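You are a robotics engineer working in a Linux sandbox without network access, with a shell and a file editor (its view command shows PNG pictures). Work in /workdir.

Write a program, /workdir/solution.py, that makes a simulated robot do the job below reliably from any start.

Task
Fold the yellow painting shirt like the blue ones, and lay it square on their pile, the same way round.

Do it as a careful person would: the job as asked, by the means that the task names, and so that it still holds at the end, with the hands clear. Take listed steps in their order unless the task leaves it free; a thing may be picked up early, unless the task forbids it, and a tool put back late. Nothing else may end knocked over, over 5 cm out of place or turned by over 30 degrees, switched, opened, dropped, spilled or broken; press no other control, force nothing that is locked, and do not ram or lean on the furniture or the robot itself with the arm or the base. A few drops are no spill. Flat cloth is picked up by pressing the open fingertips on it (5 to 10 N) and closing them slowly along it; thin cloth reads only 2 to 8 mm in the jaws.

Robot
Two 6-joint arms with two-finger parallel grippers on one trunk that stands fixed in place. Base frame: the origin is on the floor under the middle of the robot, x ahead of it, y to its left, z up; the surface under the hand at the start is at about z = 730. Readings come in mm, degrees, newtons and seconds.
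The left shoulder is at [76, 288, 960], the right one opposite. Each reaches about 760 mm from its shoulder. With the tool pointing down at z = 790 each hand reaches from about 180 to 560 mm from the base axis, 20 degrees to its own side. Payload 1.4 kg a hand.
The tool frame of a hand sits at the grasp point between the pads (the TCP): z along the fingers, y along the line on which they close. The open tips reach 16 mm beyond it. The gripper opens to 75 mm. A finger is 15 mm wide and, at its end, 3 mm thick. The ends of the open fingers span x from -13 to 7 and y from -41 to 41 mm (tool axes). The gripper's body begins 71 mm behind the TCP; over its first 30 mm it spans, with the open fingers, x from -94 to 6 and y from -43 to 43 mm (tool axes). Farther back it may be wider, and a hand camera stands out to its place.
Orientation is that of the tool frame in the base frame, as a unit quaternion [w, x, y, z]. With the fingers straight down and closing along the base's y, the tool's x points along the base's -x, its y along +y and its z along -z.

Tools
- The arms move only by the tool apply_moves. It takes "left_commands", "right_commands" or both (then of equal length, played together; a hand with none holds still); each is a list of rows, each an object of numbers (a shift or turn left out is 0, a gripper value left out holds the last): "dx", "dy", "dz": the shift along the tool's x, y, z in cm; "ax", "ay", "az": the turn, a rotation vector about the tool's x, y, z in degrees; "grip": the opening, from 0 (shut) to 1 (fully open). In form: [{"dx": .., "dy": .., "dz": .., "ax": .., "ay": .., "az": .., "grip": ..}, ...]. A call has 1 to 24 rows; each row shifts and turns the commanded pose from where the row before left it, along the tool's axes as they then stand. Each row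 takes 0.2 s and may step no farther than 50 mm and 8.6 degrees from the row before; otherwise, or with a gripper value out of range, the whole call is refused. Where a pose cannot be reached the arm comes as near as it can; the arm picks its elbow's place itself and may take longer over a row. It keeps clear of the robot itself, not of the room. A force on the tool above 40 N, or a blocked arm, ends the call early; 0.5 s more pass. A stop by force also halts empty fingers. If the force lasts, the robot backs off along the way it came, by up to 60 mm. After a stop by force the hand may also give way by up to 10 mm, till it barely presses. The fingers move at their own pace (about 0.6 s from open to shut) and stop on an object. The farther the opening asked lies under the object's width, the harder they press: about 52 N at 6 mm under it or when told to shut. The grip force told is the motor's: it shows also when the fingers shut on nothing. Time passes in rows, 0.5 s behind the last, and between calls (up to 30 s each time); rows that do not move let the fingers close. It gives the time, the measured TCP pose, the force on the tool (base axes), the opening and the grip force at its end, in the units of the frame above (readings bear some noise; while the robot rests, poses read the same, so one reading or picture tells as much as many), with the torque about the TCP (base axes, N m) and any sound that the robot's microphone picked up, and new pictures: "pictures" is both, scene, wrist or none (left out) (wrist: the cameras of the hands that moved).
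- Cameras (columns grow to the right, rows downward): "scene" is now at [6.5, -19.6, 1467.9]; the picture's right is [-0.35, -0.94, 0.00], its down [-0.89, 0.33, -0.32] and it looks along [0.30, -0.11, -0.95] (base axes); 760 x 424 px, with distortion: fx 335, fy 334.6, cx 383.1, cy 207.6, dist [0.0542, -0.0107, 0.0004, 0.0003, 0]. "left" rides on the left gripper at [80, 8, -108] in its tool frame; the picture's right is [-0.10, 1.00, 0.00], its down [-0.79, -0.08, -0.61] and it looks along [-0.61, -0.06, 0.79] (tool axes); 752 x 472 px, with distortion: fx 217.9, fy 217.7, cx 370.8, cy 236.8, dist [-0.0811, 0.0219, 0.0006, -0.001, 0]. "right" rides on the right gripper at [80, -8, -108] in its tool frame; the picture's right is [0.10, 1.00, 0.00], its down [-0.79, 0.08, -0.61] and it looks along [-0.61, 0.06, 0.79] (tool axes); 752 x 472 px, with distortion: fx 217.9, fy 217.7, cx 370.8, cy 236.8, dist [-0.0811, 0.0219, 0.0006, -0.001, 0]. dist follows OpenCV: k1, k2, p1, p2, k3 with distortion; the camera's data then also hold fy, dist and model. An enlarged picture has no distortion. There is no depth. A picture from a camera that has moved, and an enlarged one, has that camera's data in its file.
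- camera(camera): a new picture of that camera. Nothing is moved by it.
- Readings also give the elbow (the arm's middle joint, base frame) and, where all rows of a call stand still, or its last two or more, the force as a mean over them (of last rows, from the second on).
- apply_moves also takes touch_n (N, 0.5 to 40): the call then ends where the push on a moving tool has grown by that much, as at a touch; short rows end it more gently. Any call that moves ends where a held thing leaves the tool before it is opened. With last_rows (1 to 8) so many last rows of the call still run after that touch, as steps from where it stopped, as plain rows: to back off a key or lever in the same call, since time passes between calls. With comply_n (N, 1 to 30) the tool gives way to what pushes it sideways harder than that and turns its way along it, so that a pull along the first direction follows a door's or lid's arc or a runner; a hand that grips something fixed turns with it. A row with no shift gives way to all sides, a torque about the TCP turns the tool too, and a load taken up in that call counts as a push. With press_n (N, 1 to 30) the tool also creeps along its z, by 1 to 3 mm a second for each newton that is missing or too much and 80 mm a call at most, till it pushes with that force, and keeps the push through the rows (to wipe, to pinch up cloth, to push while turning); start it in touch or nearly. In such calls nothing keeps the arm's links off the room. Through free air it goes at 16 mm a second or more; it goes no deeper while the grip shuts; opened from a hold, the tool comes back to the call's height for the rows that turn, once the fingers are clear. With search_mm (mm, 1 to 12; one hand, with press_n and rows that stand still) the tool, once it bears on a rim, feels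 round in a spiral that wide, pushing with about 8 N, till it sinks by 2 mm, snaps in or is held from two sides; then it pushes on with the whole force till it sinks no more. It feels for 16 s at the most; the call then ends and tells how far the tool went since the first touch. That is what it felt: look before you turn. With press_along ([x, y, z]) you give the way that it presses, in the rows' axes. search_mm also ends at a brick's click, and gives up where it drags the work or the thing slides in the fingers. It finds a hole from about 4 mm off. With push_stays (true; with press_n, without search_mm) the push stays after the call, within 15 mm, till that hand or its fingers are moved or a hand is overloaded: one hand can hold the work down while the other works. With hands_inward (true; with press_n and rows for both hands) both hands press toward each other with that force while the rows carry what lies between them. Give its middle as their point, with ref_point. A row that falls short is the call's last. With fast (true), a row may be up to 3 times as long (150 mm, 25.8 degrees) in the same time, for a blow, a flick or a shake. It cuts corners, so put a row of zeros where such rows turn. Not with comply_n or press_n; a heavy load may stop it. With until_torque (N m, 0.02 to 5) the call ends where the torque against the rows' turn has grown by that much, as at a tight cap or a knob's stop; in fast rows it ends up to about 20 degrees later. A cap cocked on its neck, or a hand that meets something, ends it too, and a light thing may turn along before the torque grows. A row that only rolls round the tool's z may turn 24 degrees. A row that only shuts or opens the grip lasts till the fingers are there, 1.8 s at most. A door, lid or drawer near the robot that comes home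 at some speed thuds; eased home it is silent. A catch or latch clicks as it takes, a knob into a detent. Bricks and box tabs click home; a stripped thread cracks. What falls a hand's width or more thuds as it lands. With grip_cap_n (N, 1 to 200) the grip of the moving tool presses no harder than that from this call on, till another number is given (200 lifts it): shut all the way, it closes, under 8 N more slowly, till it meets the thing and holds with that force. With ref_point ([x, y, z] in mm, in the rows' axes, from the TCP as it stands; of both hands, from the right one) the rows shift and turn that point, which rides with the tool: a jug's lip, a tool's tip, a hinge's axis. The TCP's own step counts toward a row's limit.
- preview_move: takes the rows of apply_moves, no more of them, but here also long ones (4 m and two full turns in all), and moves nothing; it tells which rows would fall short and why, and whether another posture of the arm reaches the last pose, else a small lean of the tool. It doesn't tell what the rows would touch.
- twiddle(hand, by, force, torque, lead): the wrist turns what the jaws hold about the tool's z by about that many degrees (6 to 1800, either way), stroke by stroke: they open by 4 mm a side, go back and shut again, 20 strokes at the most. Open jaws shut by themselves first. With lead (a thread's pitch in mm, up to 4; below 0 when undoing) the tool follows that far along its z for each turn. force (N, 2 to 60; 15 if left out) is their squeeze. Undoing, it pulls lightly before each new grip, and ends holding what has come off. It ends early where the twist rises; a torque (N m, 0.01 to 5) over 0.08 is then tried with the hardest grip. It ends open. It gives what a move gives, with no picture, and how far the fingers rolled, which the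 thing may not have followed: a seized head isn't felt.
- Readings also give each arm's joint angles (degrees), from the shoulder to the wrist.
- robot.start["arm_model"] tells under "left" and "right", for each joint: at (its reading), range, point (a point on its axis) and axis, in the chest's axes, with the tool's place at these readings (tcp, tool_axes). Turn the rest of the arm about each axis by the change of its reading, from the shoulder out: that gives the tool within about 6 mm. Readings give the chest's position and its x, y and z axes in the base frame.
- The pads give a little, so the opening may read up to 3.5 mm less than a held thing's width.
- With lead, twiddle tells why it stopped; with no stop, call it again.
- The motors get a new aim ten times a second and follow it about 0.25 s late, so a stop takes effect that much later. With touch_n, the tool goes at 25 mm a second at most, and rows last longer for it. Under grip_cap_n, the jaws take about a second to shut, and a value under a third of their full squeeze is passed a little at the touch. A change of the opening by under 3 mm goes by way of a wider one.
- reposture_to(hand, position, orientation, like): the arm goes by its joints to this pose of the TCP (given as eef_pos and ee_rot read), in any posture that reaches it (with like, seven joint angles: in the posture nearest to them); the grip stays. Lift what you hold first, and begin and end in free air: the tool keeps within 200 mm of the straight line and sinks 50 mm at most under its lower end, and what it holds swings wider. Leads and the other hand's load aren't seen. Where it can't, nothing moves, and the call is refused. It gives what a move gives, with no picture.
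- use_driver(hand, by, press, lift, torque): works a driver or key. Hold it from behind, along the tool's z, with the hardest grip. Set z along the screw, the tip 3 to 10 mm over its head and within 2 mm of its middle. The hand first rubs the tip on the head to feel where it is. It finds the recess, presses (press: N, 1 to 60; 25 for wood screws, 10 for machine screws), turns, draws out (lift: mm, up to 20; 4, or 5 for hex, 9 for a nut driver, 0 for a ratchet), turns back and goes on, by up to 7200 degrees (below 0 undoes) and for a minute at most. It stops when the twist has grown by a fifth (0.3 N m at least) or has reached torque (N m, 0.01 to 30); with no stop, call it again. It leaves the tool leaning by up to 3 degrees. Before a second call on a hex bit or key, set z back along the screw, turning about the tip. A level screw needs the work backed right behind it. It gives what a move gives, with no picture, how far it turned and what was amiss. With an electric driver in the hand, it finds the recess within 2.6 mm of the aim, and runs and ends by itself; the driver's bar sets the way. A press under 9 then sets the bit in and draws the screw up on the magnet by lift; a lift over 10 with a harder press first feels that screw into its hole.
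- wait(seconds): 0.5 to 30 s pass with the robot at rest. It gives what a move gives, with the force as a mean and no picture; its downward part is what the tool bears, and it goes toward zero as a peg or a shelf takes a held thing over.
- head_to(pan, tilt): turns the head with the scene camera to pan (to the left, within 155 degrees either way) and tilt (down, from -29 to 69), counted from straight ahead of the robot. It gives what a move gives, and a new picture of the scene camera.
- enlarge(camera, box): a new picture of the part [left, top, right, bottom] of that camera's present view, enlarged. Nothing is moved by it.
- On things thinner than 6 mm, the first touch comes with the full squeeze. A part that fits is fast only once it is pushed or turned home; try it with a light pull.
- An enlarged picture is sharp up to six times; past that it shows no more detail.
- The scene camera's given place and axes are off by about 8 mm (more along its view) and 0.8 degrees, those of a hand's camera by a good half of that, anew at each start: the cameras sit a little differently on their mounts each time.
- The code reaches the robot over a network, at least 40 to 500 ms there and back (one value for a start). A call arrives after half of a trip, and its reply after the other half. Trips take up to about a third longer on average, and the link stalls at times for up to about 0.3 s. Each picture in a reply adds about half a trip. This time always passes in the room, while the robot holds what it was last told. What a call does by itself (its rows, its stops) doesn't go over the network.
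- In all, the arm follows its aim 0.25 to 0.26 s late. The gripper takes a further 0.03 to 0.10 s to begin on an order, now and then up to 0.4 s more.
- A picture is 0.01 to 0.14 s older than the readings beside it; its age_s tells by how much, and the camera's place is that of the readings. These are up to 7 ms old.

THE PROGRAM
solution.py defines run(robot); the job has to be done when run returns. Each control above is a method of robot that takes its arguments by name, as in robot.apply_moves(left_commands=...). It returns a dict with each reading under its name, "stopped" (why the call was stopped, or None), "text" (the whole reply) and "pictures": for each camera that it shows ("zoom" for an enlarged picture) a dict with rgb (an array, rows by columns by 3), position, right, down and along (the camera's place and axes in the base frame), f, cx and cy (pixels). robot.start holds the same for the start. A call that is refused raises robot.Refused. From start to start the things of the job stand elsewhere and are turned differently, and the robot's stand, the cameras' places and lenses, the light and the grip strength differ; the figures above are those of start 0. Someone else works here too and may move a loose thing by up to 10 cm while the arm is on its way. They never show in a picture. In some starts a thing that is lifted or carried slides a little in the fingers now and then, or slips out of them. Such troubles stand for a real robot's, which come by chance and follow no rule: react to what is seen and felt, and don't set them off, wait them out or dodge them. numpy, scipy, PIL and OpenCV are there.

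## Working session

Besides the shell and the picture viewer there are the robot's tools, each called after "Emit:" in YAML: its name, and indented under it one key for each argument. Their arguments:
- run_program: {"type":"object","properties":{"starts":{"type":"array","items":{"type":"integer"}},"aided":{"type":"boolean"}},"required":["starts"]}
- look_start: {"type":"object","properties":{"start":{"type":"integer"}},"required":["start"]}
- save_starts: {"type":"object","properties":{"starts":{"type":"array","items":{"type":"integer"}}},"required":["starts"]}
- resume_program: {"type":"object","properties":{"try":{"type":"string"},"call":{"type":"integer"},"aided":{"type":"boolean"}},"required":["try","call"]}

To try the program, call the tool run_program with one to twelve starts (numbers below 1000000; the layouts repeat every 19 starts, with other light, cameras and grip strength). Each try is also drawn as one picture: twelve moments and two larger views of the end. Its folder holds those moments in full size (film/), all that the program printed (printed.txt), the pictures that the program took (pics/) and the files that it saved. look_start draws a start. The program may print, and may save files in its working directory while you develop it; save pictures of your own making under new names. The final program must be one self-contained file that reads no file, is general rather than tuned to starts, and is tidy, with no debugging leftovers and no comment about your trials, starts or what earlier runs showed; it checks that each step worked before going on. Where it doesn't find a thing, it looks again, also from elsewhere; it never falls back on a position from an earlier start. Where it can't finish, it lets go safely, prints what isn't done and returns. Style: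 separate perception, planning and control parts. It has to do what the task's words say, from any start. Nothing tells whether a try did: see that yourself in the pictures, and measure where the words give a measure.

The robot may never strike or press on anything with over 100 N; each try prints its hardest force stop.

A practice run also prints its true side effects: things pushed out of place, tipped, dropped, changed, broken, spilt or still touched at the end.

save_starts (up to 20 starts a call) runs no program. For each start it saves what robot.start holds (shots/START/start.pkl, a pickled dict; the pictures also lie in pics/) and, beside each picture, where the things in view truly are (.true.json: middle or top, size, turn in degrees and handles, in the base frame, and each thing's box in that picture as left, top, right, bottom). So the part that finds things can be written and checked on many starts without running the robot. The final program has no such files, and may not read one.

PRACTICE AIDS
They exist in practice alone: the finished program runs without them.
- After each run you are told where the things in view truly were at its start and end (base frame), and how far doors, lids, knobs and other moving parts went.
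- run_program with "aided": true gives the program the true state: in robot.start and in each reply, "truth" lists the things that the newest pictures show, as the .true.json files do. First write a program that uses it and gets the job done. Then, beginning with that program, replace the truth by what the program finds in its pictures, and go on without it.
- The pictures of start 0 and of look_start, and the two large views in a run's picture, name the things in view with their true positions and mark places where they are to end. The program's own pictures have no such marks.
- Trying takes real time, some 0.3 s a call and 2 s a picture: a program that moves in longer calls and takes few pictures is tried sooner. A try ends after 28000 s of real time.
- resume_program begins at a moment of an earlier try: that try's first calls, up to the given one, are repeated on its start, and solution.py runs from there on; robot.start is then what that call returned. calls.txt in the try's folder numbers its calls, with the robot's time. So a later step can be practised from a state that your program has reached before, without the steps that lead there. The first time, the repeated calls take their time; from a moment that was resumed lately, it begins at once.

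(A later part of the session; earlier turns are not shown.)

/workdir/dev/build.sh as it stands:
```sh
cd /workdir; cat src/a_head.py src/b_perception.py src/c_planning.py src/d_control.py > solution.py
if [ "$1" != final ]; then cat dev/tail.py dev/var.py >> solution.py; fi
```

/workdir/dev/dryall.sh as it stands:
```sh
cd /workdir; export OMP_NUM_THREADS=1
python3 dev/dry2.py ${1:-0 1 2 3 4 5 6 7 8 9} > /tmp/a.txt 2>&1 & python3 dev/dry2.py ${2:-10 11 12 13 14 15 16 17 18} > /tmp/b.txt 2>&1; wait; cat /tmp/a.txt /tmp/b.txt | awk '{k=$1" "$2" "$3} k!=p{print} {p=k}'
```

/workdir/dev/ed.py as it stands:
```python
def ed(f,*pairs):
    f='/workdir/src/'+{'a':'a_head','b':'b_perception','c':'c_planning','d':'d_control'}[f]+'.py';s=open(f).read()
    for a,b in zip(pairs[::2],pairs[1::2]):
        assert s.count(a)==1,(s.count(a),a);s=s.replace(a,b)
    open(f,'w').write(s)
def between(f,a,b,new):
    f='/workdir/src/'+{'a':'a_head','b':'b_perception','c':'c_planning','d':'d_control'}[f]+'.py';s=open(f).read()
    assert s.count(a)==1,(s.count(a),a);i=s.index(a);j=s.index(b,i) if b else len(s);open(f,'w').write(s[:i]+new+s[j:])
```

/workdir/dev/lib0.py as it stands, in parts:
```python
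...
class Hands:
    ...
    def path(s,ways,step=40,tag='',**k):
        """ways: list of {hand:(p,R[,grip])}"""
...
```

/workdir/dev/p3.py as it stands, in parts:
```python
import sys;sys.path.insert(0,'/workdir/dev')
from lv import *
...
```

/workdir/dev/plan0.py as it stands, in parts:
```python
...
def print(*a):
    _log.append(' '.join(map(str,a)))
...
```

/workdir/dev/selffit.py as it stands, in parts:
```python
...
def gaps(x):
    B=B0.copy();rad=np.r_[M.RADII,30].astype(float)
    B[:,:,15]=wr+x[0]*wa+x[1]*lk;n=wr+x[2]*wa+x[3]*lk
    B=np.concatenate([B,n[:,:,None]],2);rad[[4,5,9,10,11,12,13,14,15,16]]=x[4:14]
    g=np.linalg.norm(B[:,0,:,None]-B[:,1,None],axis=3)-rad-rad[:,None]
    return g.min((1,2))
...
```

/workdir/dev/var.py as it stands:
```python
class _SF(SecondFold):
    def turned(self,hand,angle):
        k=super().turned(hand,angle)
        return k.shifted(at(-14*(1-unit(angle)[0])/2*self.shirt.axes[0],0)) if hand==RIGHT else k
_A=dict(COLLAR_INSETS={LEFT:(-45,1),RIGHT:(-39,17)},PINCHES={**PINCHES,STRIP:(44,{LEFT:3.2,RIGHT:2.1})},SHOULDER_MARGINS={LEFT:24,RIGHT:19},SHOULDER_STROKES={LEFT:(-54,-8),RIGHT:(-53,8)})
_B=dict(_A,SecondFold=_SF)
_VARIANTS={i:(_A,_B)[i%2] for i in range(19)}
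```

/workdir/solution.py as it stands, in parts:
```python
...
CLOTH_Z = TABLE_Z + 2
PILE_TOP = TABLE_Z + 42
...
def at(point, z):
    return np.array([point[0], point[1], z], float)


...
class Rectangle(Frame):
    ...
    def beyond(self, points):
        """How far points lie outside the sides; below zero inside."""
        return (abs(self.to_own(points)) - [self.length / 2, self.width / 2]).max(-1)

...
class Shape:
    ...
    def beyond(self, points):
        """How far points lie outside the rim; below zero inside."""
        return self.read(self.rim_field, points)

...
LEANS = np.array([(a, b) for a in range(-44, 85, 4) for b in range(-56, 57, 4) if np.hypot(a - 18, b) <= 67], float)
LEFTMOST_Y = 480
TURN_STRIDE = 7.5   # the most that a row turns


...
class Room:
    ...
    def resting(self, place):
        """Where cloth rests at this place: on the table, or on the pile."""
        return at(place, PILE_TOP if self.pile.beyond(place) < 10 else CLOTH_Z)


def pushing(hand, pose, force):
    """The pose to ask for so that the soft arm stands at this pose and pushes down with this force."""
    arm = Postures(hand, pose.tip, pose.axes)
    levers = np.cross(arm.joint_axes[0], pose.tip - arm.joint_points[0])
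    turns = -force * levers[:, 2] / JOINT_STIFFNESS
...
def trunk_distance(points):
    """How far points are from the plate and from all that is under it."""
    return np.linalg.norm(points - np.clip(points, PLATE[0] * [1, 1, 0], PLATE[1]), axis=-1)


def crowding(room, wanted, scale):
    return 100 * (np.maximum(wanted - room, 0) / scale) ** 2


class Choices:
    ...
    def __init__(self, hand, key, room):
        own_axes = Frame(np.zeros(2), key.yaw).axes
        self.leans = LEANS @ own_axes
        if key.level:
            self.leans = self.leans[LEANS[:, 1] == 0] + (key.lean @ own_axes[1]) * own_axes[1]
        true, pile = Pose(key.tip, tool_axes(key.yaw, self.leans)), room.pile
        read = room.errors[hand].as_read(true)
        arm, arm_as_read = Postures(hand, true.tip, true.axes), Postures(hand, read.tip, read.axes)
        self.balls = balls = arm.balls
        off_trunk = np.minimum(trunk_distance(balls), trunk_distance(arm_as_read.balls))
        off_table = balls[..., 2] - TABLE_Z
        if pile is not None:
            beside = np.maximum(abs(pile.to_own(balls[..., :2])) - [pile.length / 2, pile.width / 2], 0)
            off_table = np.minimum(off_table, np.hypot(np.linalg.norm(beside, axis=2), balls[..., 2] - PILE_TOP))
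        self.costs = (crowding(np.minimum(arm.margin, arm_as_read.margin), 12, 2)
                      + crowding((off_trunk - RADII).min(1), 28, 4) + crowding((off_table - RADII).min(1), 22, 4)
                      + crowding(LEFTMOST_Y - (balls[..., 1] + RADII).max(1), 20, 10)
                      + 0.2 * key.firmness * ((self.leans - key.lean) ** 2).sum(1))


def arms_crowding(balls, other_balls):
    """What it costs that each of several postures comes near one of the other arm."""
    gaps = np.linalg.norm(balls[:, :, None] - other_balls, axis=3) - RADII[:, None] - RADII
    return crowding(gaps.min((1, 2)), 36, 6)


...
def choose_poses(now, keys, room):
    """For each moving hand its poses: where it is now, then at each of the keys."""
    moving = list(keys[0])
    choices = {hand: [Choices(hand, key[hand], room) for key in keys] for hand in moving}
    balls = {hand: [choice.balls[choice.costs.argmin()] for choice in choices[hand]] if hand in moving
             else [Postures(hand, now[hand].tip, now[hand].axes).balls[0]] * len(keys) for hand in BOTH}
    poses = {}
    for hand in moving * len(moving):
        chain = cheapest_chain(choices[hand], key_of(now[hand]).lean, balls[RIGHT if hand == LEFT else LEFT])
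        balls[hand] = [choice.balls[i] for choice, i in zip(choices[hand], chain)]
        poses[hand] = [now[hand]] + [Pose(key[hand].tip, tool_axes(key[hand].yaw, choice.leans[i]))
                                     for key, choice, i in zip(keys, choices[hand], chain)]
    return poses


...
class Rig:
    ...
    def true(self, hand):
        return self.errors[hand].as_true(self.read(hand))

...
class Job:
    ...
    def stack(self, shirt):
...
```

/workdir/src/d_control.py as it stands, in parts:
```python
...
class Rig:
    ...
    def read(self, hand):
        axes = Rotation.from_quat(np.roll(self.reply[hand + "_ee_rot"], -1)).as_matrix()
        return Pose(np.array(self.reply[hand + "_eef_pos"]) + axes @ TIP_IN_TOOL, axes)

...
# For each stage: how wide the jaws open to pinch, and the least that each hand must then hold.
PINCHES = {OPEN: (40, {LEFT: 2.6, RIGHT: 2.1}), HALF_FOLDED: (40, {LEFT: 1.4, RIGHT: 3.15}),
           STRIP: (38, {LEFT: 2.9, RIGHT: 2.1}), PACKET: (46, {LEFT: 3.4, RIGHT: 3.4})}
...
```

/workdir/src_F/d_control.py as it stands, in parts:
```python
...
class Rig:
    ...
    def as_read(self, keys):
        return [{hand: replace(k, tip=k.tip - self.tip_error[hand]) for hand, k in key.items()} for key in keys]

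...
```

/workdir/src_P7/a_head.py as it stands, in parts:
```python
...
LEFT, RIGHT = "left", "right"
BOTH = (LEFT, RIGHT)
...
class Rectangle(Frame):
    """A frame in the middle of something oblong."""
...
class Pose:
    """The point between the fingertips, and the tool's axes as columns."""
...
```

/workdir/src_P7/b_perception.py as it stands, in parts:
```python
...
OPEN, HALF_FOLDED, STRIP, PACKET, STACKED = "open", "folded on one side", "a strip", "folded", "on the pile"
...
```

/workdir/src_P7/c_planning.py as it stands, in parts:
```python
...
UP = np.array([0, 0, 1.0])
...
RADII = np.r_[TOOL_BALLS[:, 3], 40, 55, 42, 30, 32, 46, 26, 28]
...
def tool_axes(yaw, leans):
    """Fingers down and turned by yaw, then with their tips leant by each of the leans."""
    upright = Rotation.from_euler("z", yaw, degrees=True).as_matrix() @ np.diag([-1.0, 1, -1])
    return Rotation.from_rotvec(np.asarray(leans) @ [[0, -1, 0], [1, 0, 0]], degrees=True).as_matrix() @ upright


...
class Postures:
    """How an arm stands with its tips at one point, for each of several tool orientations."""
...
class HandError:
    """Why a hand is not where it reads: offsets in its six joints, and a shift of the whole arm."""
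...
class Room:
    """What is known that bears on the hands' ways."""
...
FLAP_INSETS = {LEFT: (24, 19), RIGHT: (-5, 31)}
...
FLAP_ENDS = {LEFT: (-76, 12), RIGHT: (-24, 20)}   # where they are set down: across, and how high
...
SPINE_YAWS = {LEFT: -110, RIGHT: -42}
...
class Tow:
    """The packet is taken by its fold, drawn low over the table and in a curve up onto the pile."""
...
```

View /workdir/pics/m3.png

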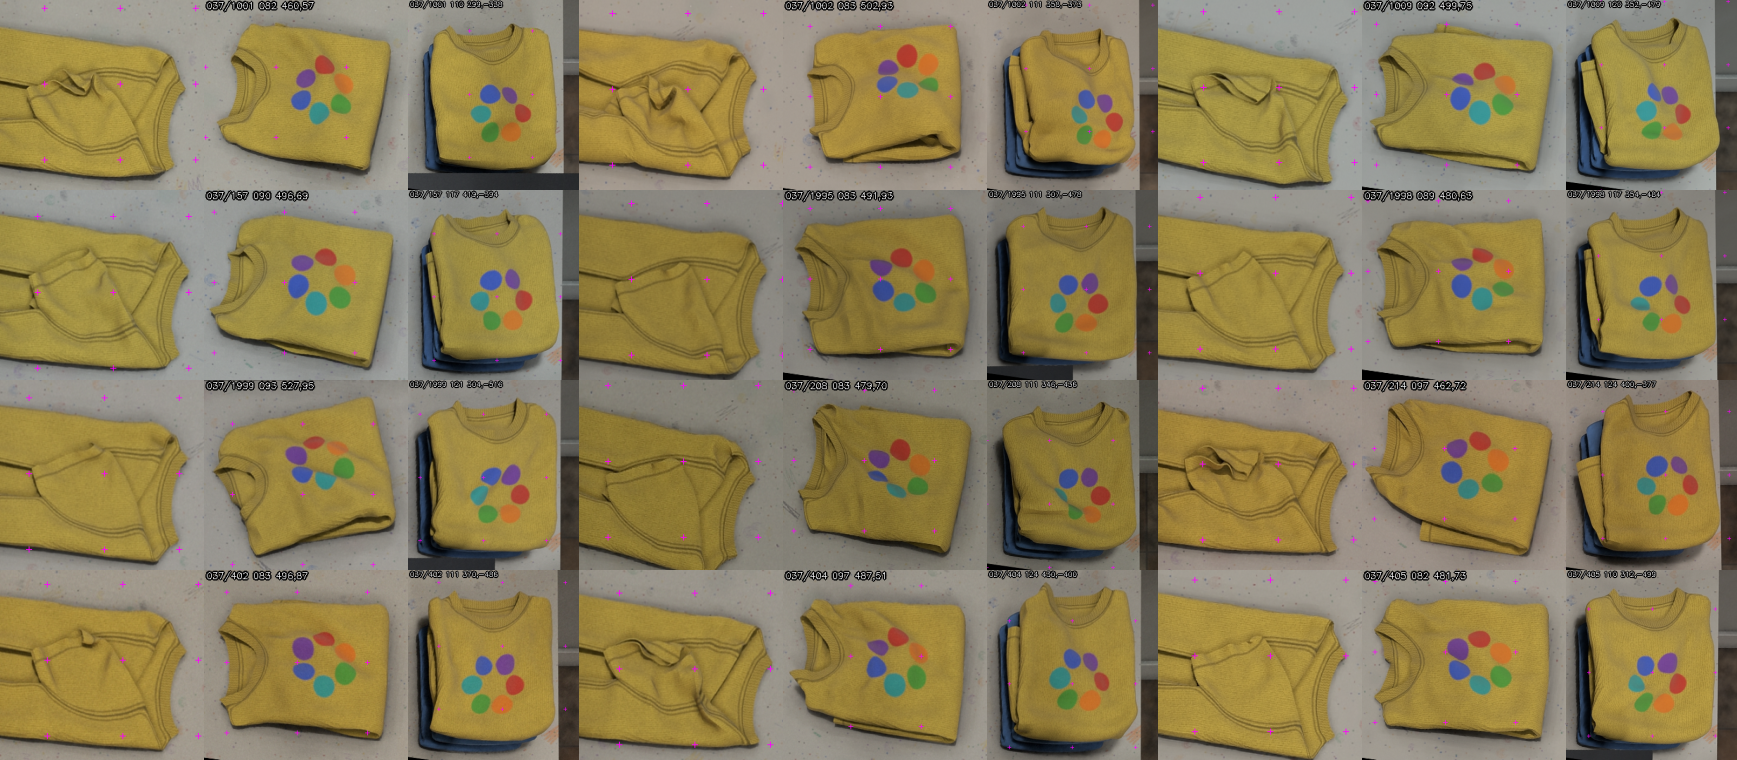

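```bash
cd /workdir && for s in 1999 405; do sed -n '/a strip$/,/folded$/p' runs/037_start$s/log.txt | grep -v "touch/\|shut/" | cut -c1-210; done; cat dev/pc.py
```

```text
SURVEY 46 a strip
47 107s travel/take | l [ 413. -129.  821.] F[-1.  2.  2.] w44.2 | r [ 532. -141.  820.] F[-7. -2.  0.] w44.5
     locate_hand [-5.6  7.3  0.2] [ 0.4 -0.1 -1.3] q0.95
     locate_hand [-1.6  1.3 -0.2] [-0.2  0.1 -0.4] q1.00
     miss [ 3.9 -3.3  8.4] [ 0.6 -0.3  2.8] elbow 76.9 89.7
55 122s carry/fold_across | l [433.  14. 861.] F[ 5. -3. -0.] w2.9 | r [543.  -2. 873.] F[-2. -1.  0.] w4.2
     side_edges [12.6 13.6]
     side_edges [-76.6 114. ]
     side_edges [-83.4  90.7]
     side_edges [-86.6  86.9]
57 125s carry/fold_across | l [452. 142. 769.] F[ 4. -1. -2.] w2.9 | r [554. 128. 786.] F[-11. -10.   4.] w4.2
58 126s settle/fold_across | l [451. 141. 769.] F[ 3.  0. -0.] w2.9 | r [557. 129. 783.] F[-6. -6.  2.] w4.2
HELD 60
61 128s let_go/fold_across | l [435. 190. 761.] F[ 1. -2. -4.] w28.2 | r [576. 174. 785.] F[-13. -11.   4.] w28.2
62 130s let_go/fold_across | l [413. 221. 845.] F[-0. -0. -3.] w28.2 | r [573. 170. 874.] F[-2. -1. -2.] w28.2
63 139s travel/park | l [266. 362. 982.] F[ 0. -0. -1.] w28.2 | r [ 160. -539.  978.] F[-1.  6. -4.] w28.2
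     fit_rectangle Y [528.3 106.2] h102.8 220x174
     recognise_shirt ('folded', 38997)
_STATE= [[0.4, 15.8, -1.1], [[[0.39, 0.05, 0.35, -1.38, -1.72, 2.85, -5.46, -3.09, -0.88], [-7.3, -1.6, 6.8]], [[-0.46, 0.4, 0.22, 3.18, 0.01, -0.2, 10.57, -8.55, 1.45], [1.6, 2.2, -2.9]]]]
SURVEY 65 folded
SURVEY 46 a strip
47 106s travel/take | l [ 381. -133.  825.] F[ 1. -1.  2.] w44.2 | r [ 511. -157.  814.] F[-10.  -4.   1.] w43.7
     locate_hand [-8.7  5.6 -0.4] [ 0.3  0.1 -0.9] q1.00
     locate_hand [-1.3  3.4  0.5] [-0.   0.  -0.4] q1.00
     miss [ 3.4 -3.   7.6] [0.3 0.8 2.5] elbow 85.5 86.6
55 120s carry/fold_across | l [403.   7. 873.] F[ 3. -2. -0.] w3.5 | r [531. -23. 860.] F[-8. -6.  0.] w3.0
     side_edges [6.3 7. ]
     side_edges [-86.4 101.3]
     side_edges [-81.4  89.5]
     side_edges [-88.7  89.6]
57 123s carry/fold_across | l [416. 145. 778.] F[ 1. -0.  4.] w3.2 | r [539. 107. 762.] F[-10. -10.   3.] w3.0
58 124s settle/fold_across | l [415. 146. 777.] F[ 3. -1.  2.] w3.2 | r [541. 111. 759.] F[-6. -7.  3.] w3.0
HELD 60
61 127s let_go/fold_across | l [406. 201. 772.] F[-1. -1.  1.] w28.3 | r [562. 162. 755.] F[-3. -2.  1.] w28.1
62 129s let_go/fold_across | l [388. 236. 854.] F[ 0. -1. -2.] w28.3 | r [561. 160. 844.] F[-10.  -8.   0.] w28.1
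63 138s travel/park | l [256. 357. 981.] F[1. 1. 0.] w28.3 | r [ 164. -518.  981.] F[-2.  4. -2.] w28.1
     fit_rectangle Y [485.9  79.6] h87.0 230x175
     recognise_shirt ('folded', 40655)
_STATE= [[7.3, 8.9, -6.9], [[[-0.34, 0.2, 0.26, 1.56, 1.42, 1.61, 18.13, 1.61, -0.38], [1.9, 0.9, 1.8]], [[-1.19, -0.18, -0.11, -3.7, 0.53, 0.48, -11.96, 1.15, 0.43], [1.7, 5.5, -4.7]]]]
SURVEY 65 folded
# pc.py RUN/start:call ... : picture file of that call
import sys,glob
for a in sys.argv[1:]:
    r,c=a.split(':');d='runs/%s_start%s'%tuple(r.split('/'));P=sorted(f for f in glob.glob(d+'/pics/*.png') if '/000_' not in f)
    C=[int(l.split()[0]) for l in open(d+'/calls.txt') if any(k in l for k in('enlarge','camera','head_to'))]
    for k in c.split(','): print(P[C.index(int(k))])
```

```bash
cd /workdir && cat > dev/t16.py <<'E'
import sys,glob,cv2,numpy as np
rows=[]
for a in sys.argv[1:]:
    r,s=a.split('/');P=sorted(glob.glob(f'runs/{r}_start{s}/pics/*.png'));Z=[p for p in P if 'zoom' in p];B=[p for p in P if Z[8]<p<Z[9]][-2:]
    A=np.hstack([cv2.imread(p)[40:330,190:590] for p in B]);cv2.putText(A,a,(3,14),0,.5,(0,0,255),2);rows.append(A)
cv2.imwrite('pics/m.png',np.vstack([np.hstack(rows[i:i+2]) for i in range(0,len(rows),2)]))
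E
python3 dev/t16.py 037/1999 037/405 028/161 028/155 032/404 028/160
```

```text
(no output)
```

View /workdir/pics/m.png

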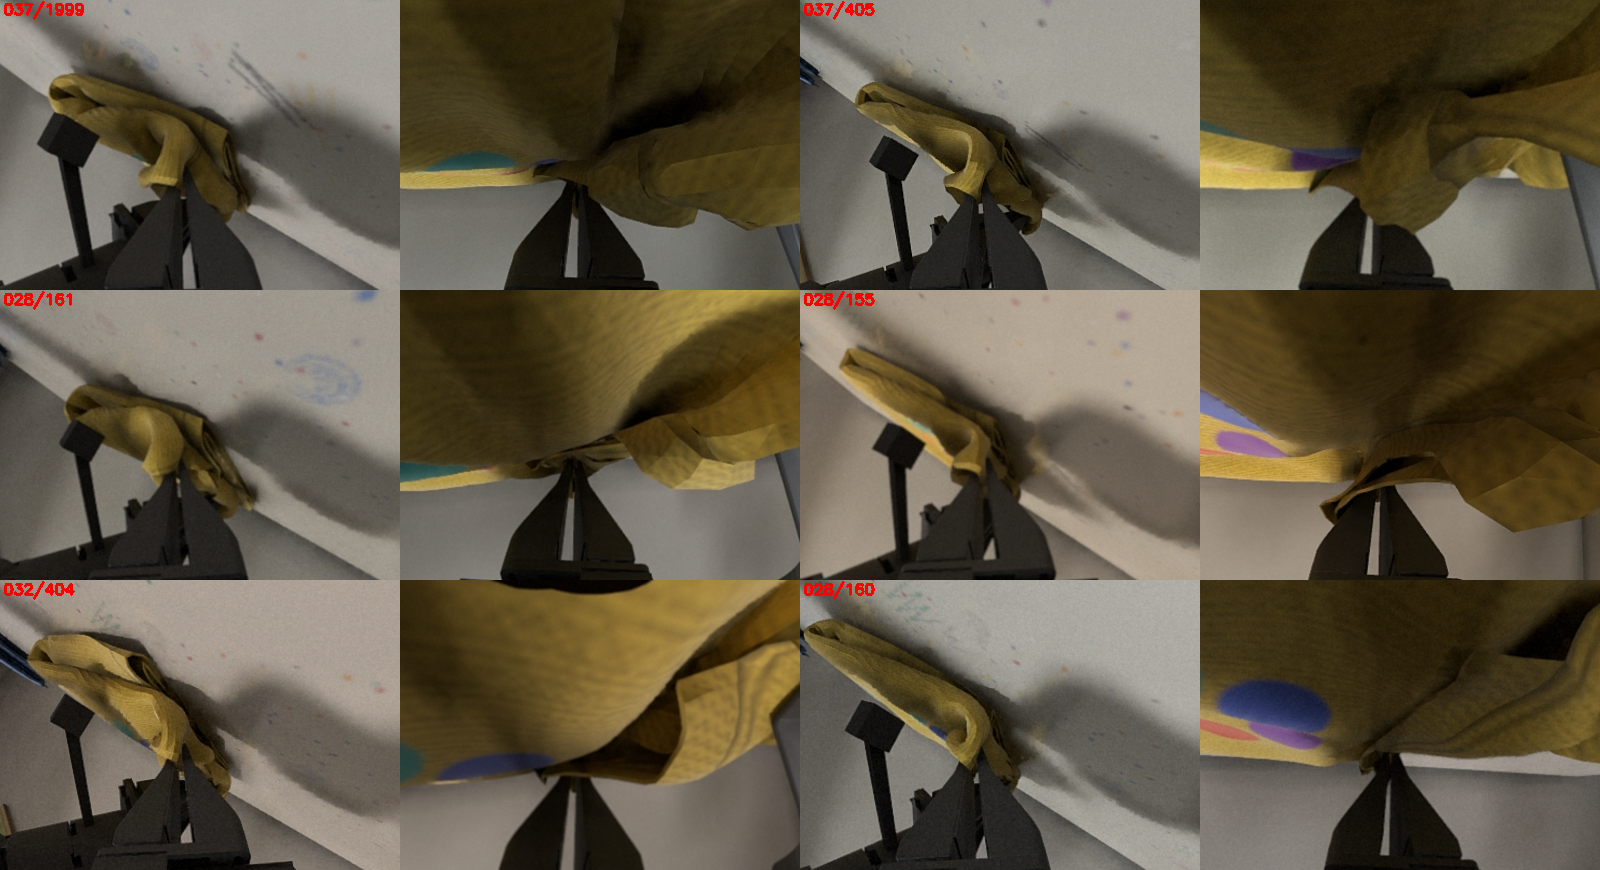

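```bash
cd /workdir && sed -i 's/RIGHT: 3.15})/RIGHT: 3.05})/' src/d_control.py && echo '_VARIANTS={}' > dev/var.py && cat > /tmp/g.py <<'E'
import sys,types,numpy as np
M=types.ModuleType('sol');sys.modules['sol']=M
exec(''.join(open(f'/workdir/src/{f}.py').read() for f in('a_head','b_perception','c_planning','d_control')),M.__dict__)
globals().update({k:v for k,v in M.__dict__.items() if k[0]!='_'})
np.set_printoptions(precision=0,suppress=True,linewidth=200)
S=[[0.39, 0.05, 0.35, -1.38, -1.72, 2.85, -5.46, -3.09, -0.88],[-0.46, 0.4, 0.22, 3.18, 0.01, -0.2, 10.57, -8.55, 1.45]]
E={h:HandError(h) for h in BOTH}
for h,c in zip(BOTH,S): E[h].causes=np.array(c)
room=Room(E,Rectangle(np.array([292,-496.]),0,217,182))
def gap(P):
    B=[Postures(h,P[h].tip,P[h].axes).balls[0] for h in BOTH];g=np.linalg.norm(B[0][:,None]-B[1],axis=2)-RADII-RADII[:,None];return round(g.min()),tuple(map(int,np.unravel_index(g.argmin(),g.shape)))
for o,hd in (((528,106.),102.8),((528,106.),95),((490,80.),88),((470,70.),78)):
    t=Tow(Rectangle(np.array(o),hd,220,174),room)
    for up in (70,0):
        P={h:Pose(k.tip+up*UP,tool_axes(k.yaw,k.lean)) for h,k in t.grips.items()};R={h:E[h].as_read(p) for h,p in P.items()}
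        print(hd,up,[(round(k.yaw-hd-SPINE_YAWS[h]),k.lean) for h,k in t.grips.items()],gap(P),gap(R),[p.tcp for p in R.values()])
E
python3 /tmp/g.py; python3 dev/selfc.py | tail -40; grep -c "meet the other arm" runs/02[5-9]*/log.txt runs/03*/log.txt | grep -v ":0"
```

```text
102.8 70 [(-8, array([ 39., -10.])), (0, array([21., 38.]))] (38, (14, 13)) (19, (14, 13)) [array([476.,  11., 819.]), array([603.,  40., 828.])]
102.8 0 [(-8, array([ 39., -10.])), (0, array([21., 38.]))] (38, (14, 13)) (19, (14, 13)) [array([476.,  11., 749.]), array([603.,  40., 758.])]
95 70 [(0, array([ 39., -10.])), (0, array([24., 32.]))] (40, (14, 13)) (21, (14, 13)) [array([462.,  18., 819.]), array([591.,  31., 829.])]
95 0 [(0, array([ 39., -10.])), (0, array([24., 32.]))] (40, (14, 13)) (21, (14, 13)) [array([463.,  18., 748.]), array([592.,  32., 758.])]
88 70 [(0, array([ 33., -13.])), (0, array([17., 17.]))] (43, (15, 12)) (27, (15, 12)) [array([415.,   1., 820.]), array([545.,   1., 828.])]
88 0 [(0, array([ 33., -13.])), (0, array([17., 17.]))] (46, (15, 12)) (31, (15, 12)) [array([415.,   1., 749.]), array([546.,   2., 758.])]
78 70 [(0, array([ 27., -17.])), (0, array([13.,  9.]))] (36, (3, 7)) (22, (3, 7)) [array([382.,   6., 820.]), array([509., -15., 827.])]
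78 0 [(0, array([ 27., -17.])), (0, array([13.,  9.]))] (36, (3, 7)) (21, (3, 7)) [array([382.,   6., 750.]), array([510., -15., 757.])]
600
(0, (5, 15), True) 16 [-21.  -7.  -4.   0.   9.]
(0, (7, 14), False) 19 [-13.   5.  16.  22.  30.]
(0, (7, 14), True) 30 [-15.  -3.   3.   7.  12.]
(0, (7, 15), False) 3 [-4.  4. 13. 15. 18.]
(0, (7, 15), True) 2 [-24. -20. -15. -11.  -6.]
(0, (10, 13), False) 7 [-24. -12.  -3.   7.  34.]
(0, (10, 13), True) 2 [-19. -18. -18. -18. -17.]
(0, (11, 13), False) 36 [-37. -16.  -9.  12.  33.]
(0, (11, 13), True) 12 [-23. -16. -13. -10.  -2.]
(0, (11, 15), False) 4 [-32.  -5.   4.   7.  17.]
(0, (11, 15), True) 1 [-16. -16. -16. -16. -16.]
(0, (12, 13), False) 17 [-42. -26. -13.  -2.  26.]
(0, (12, 13), True) 16 [-11.  -6.  -4.  -2.   3.]
(0, (12, 15), False) 6 [-8. -3.  0.  7.  9.]
(0, (12, 15), True) 6 [-11.  -9.  -8.  -4.  -1.]
(0, (13, 13), False) 13 [-42. -22.  -4.   4.  18.]
(0, (13, 13), True) 51 [-11.  -4.   0.   4.   8.]
(0, (13, 15), False) 14 [-33. -15.   5.   9.  30.]
(0, (13, 15), True) 45 [-21. -10.  -5.  -0.   5.]
(1, (1, 2), True) 1 [1. 1. 1. 1. 1.]
(1, (2, 7), False) 43 [-32. -22. -15.  -5.  20.]
(1, (2, 7), True) 5 [-10.  -9.  -7.  -7.  -3.]
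(1, (3, 7), False) 50 [-34. -21. -13.  -0.  15.]
(1, (3, 7), True) 1 [-7. -7. -7. -7. -7.]
(1, (4, 7), False) 45 [-43. -27. -22. -18.  -5.]
(1, (4, 7), True) 29 [-31. -23. -18. -12.  -1.]
(1, (5, 7), True) 3 [-22. -18. -15. -12.  -9.]
(1, (5, 15), True) 1 [-12. -12. -12. -12. -12.]
(1, (7, 14), False) 11 [-13.   7.  10.  12.  15.]
(1, (7, 14), True) 104 [-23.  -7.  -4.  -0.  16.]
(1, (7, 15), True) 2 [-17. -14. -11.  -8.  -5.]
(1, (9, 13), True) 1 [-12. -12. -12. -12. -12.]
(1, (9, 15), True) 1 [6. 6. 6. 6. 6.]
(1, (13, 15), True) 3 [-11. -10.  -9.  -4.   1.]
runs/037_start1999/log.txt:4
```

```bash
cd /workdir && cat > /tmp/e.py <<'E'
import sys;sys.path.insert(0,'/workdir/dev')
from ed import *
ed('c','''        true, pile = Pose(key.tip, tool_axes(key.yaw, self.leans)), room.pile
        read = room.errors[hand].as_read(true)
        arm, arm_as_read = Postures(hand, true.tip, true.axes), Postures(hand, read.tip, read.axes)
        self.balls = balls = arm.balls
        off_trunk = np.minimum(trunk_distance(balls), trunk_distance(arm_as_read.balls))
        off_table''','''        self.balls, margin = room.arm(hand, Pose(key.tip, tool_axes(key.yaw, self.leans)))
        balls, pile = self.balls[:, 0], room.pile
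        off_trunk = trunk_distance(self.balls).min(1)
        off_table''','''crowding(np.minimum(arm.margin, arm_as_read.margin), 12, 2)''','''crowding(margin, 12, 2)''',
'''        return at(place, PILE_TOP if self.pile.beyond(place) < 10 else CLOTH_Z)
''','''        return at(place, PILE_TOP if self.pile.beyond(place) < 10 else CLOTH_Z)

    def arm(self, hand, true):
        """The balls of an arm, as it truly stands and as the robot takes it to stand; and its joints' margin."""
        arms = [Postures(hand, pose.tip, pose.axes) for pose in (true, self.errors[hand].as_read(true))]
        return np.stack([arm.balls for arm in arms], 1), np.min([arm.margin for arm in arms], 0)
''','''    gaps = np.linalg.norm(balls[:, :, None] - other_balls, axis=3) - RADII[:, None] - RADII
    return crowding(gaps.min((1, 2)), 36, 6)
''','''    gaps = np.linalg.norm(balls[..., None, :] - other_balls[:, None], axis=-1) - RADII[:, None] - RADII
    return crowding(gaps.min((2, 3)), ARMS_APART, 6).max(1)
''','''else [Postures(hand, now[hand].tip, now[hand].axes).balls[0]] * len(keys)''','''else [room.arm(hand, now[hand])[0][0]] * len(keys)''',
'''LEFTMOST_Y = 480
''','''LEFTMOST_Y = 480
ARMS_APART = np.array([36, 27])   # the room wanted between the arms: truly, and as they read
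''')
E
python3 /tmp/e.py && python3 /tmp/g.py && sh dev/build.sh final && awk 'length>120' solution.py; time timeout 560 sh dev/dryall.sh "0 5 13" "2 15 17" | cut -c1-330
```

```text
102.8 70 [(-16, array([ 37., -16.])), (0, array([21., 38.]))] (43, (14, 13)) (25, (14, 13)) [array([476.,  13., 818.]), array([603.,  40., 828.])]
102.8 0 [(-16, array([ 37., -16.])), (0, array([21., 38.]))] (43, (14, 13)) (25, (14, 13)) [array([476.,  13., 748.]), array([603.,  40., 758.])]
95 70 [(-8, array([ 37., -16.])), (0, array([24., 32.]))] (45, (14, 13)) (27, (14, 13)) [array([463.,  20., 818.]), array([591.,  31., 829.])]
95 0 [(-8, array([ 37., -16.])), (0, array([24., 32.]))] (45, (14, 13)) (27, (14, 13)) [array([463.,  20., 748.]), array([592.,  32., 758.])]
88 70 [(0, array([ 33., -13.])), (0, array([17., 17.]))] (43, (15, 12)) (27, (15, 12)) [array([415.,   1., 820.]), array([545.,   1., 828.])]
88 0 [(0, array([ 33., -13.])), (0, array([17., 17.]))] (46, (15, 12)) (31, (15, 12)) [array([415.,   1., 749.]), array([546.,   2., 758.])]
78 70 [(0, array([ 27., -17.])), (0, array([16., 12.]))] (40, (3, 7)) (27, (3, 7)) [array([382.,   6., 820.]), array([508., -16., 827.])]
78 0 [(0, array([ 27., -17.])), (0, array([16., 12.]))] (40, (3, 7)) (26, (3, 7)) [array([382.,   6., 750.]), array([509., -16., 757.])]
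== 0 t110 cpu77 A718 [32, 0] [14 -6][5 0] |  (372 -97 [0 0])(254 83 [0 0]) [-19   2][-10  15] [-19   2][-10  15] |  (426 -20 [ 38 -14])(529 36 [19 14]) [ 37 -42][34  1] [ 28 -54][48 10] | T (436 -22 [ 33 -13])(574 46 [17 17]) [ -1 -73][ 38 -13] [ -8 -70][ 38 -13]
== 5 t110 cpu84 A3508 [32, 24] [14 -6][5 1] |  (372 -97 [0 0])(254 83 [0 0]) [-19   2][-10  15] [-19   2][-10  15] |  (426 -20 [ 38 -14])(529 36 [19 14]) [ 37 -42][34  1] [ 28 -54][48 10] | T (436 -22 [ 33 -13])(574 46 [17 17]) [  8 -63][ 38 -13] [  8 -63][ 30 -16]
   !! take1 tabr 8 [646.  27. 733.][39. 22.]
== 13 t109 cpu72 A1014 [16, 24] [13 -8][5 1] |  (372 -97 [0 0])(254 83 [0 0]) [-19   2][-10  15] [-19   2][-10  15] |  (426 -20 [ 38 -14])(529 36 [19 14]) [ 37 -42][34  1] [ 28 -54][48 10] | T (436 -22 [ 33 -13])(574 46 [17 17]) [ -1 -64][ 1 -1] [-13 -60][-5  5]
== 2 t109 cpu75 A281 [8, 8] [13 -5][5 0] |  (372 -97 [0 0])(254 83 [0 0]) [-19   2][-10  15] [-19   2][-10  15] |  (426 -20 [ 38 -14])(529 36 [19 14]) [ 37 -42][34  1] [ 28 -54][48 10] | T (436 -22 [ 33 -13])(574 46 [17 17]) [ 12 -74][ 38 -13] [ 10 -68][ 38 -13]
   !! last ikl 3 [ 282. -420.  810.][ 10. -68.]
   !! letgo4 ikl 4 [ 280. -419.  810.][  9. -69.]
== 15 t110 cpu81 A614 [0, -16] [13 -2][5 0] |  (372 -97 [0 0])(254 83 [0 0]) [-19   2][-10  15] [-19   2][-10  15] |  (426 -20 [ 38 -14])(529 36 [19 14]) [ 37 -42][34  1] [ 28 -54][48 10] | T (436 -22 [ 33 -13])(574 46 [17 17]) [  7 -63][35  1] [  7 -63][35  1]
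   !! take1 arms 18 [577. -67. 808.][ 35. -11.]
== 17 t108 cpu68 A1452 [16, 32] [13 -8][5 1] |  (372 -97 [0 0])(254 83 [0 0]) [-19   2][-10  15] [-19   2][-10  15] |  (426 -20 [ 38 -14])(529 36 [19 14]) [ 37 -42][34  1] [ 28 -54][48 10] | T (436 -22 [ 33 -13])(574 46 [17 17]) [  8 -63][ 13 -11] [  7 -63][ 4 -9]
real	3m53.309s
user	6m1.132s
sys	0m46.065s
```

```bash
cd /workdir && for r in 021 022 023 024 025 026; do f=$(ls -d runs/${r}_* | head -1)/solution.py; echo $r $(grep -hE "^(FLAP_INSETS|FLAP_YAWS) =" $f | sed 's/ *#.*//') $(grep -oE "HALF_FOLDED: \([0-9]+, \{" $f); for d in runs/${r}_*; do sed -n '/folded on one side$/,/carry/p' $d/log.txt | grep "shut/" | sed -n 3p | grep -oE "w[0-9.]+$" | tr '\n' ' '; done; echo; done
```

```text
021 FLAP_INSETS = {LEFT: (24, 17), RIGHT: (-5, 23)} FLAP_YAWS = {LEFT: 0, RIGHT: 180}

022 FLAP_INSETS = {LEFT: (24, 17), RIGHT: (-5, 23)} FLAP_YAWS = {LEFT: 0, RIGHT: 180}

023 FLAP_INSETS = {LEFT: (24, 17), RIGHT: (-5, 23)} FLAP_YAWS = {LEFT: 0, RIGHT: 180}
w1.9 w2.2 w2.0 w1.9 w1.8 w1.5 w3.5 w2.2 w2.0 w1.7 w2.2 w2.2 
024 FLAP_INSETS = {LEFT: (24, 17), RIGHT: (-5, 25)} FLAP_YAWS = {LEFT: 0, RIGHT: 180} HALF_FOLDED: (30, {
w1.9 w1.9 w2.4 w3.3 w3.1 w1.9 w1.7 w2.2 w1.9 w2.0 w1.9 w1.7 
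025 FLAP_INSETS = {LEFT: (24, 17), RIGHT: (-5, 25)} FLAP_YAWS = {LEFT: (0, 0), RIGHT: (180, 135)} HALF_FOLDED: (30, {
w2.9 w1.8 w3.2 w3.0 w1.7 w2.0 w3.3 w2.3 w3.1 w2.5 w2.5 w3.9 
026 FLAP_INSETS = {LEFT: (24, 19), RIGHT: (-5, 31)} FLAP_YAWS = {LEFT: (0, 0), RIGHT: (180, 160)} HALF_FOLDED: (40, {
w3.8 w2.7 w3.5 w3.5 w3.3 w2.0 w4.1 w3.6 w3.6 w3.6 w3.6 w3.5 
```

```bash
cd /workdir && cat > dev/var.py <<'E'
def _V(o,r,e): return dict(PINCHES={**PINCHES,HALF_FOLDED:(o,{LEFT:1.4,RIGHT:3.05})},FLAP_INSETS={LEFT:(24,o/2-1),RIGHT:r},FLAP_ENDS={LEFT:(-56-o/2,12),RIGHT:(e,20)})
_VARIANTS={i:(_V(49,(-9,35),-28),_V(46,(-9,29),-22))[i%2] for i in range(19)}
E
sh dev/build.sh; for s in 501 502 503 504 505 506 508 511 512 496 497 499; do echo -n "$s:$((s%19)):$((s%19%2)) "; done
```

```text
501:7:1 502:8:0 503:9:1 504:10:0 505:11:1 506:12:0 508:14:0 511:17:1 512:18:0 496:2:0 497:3:1 499:5:1 
```

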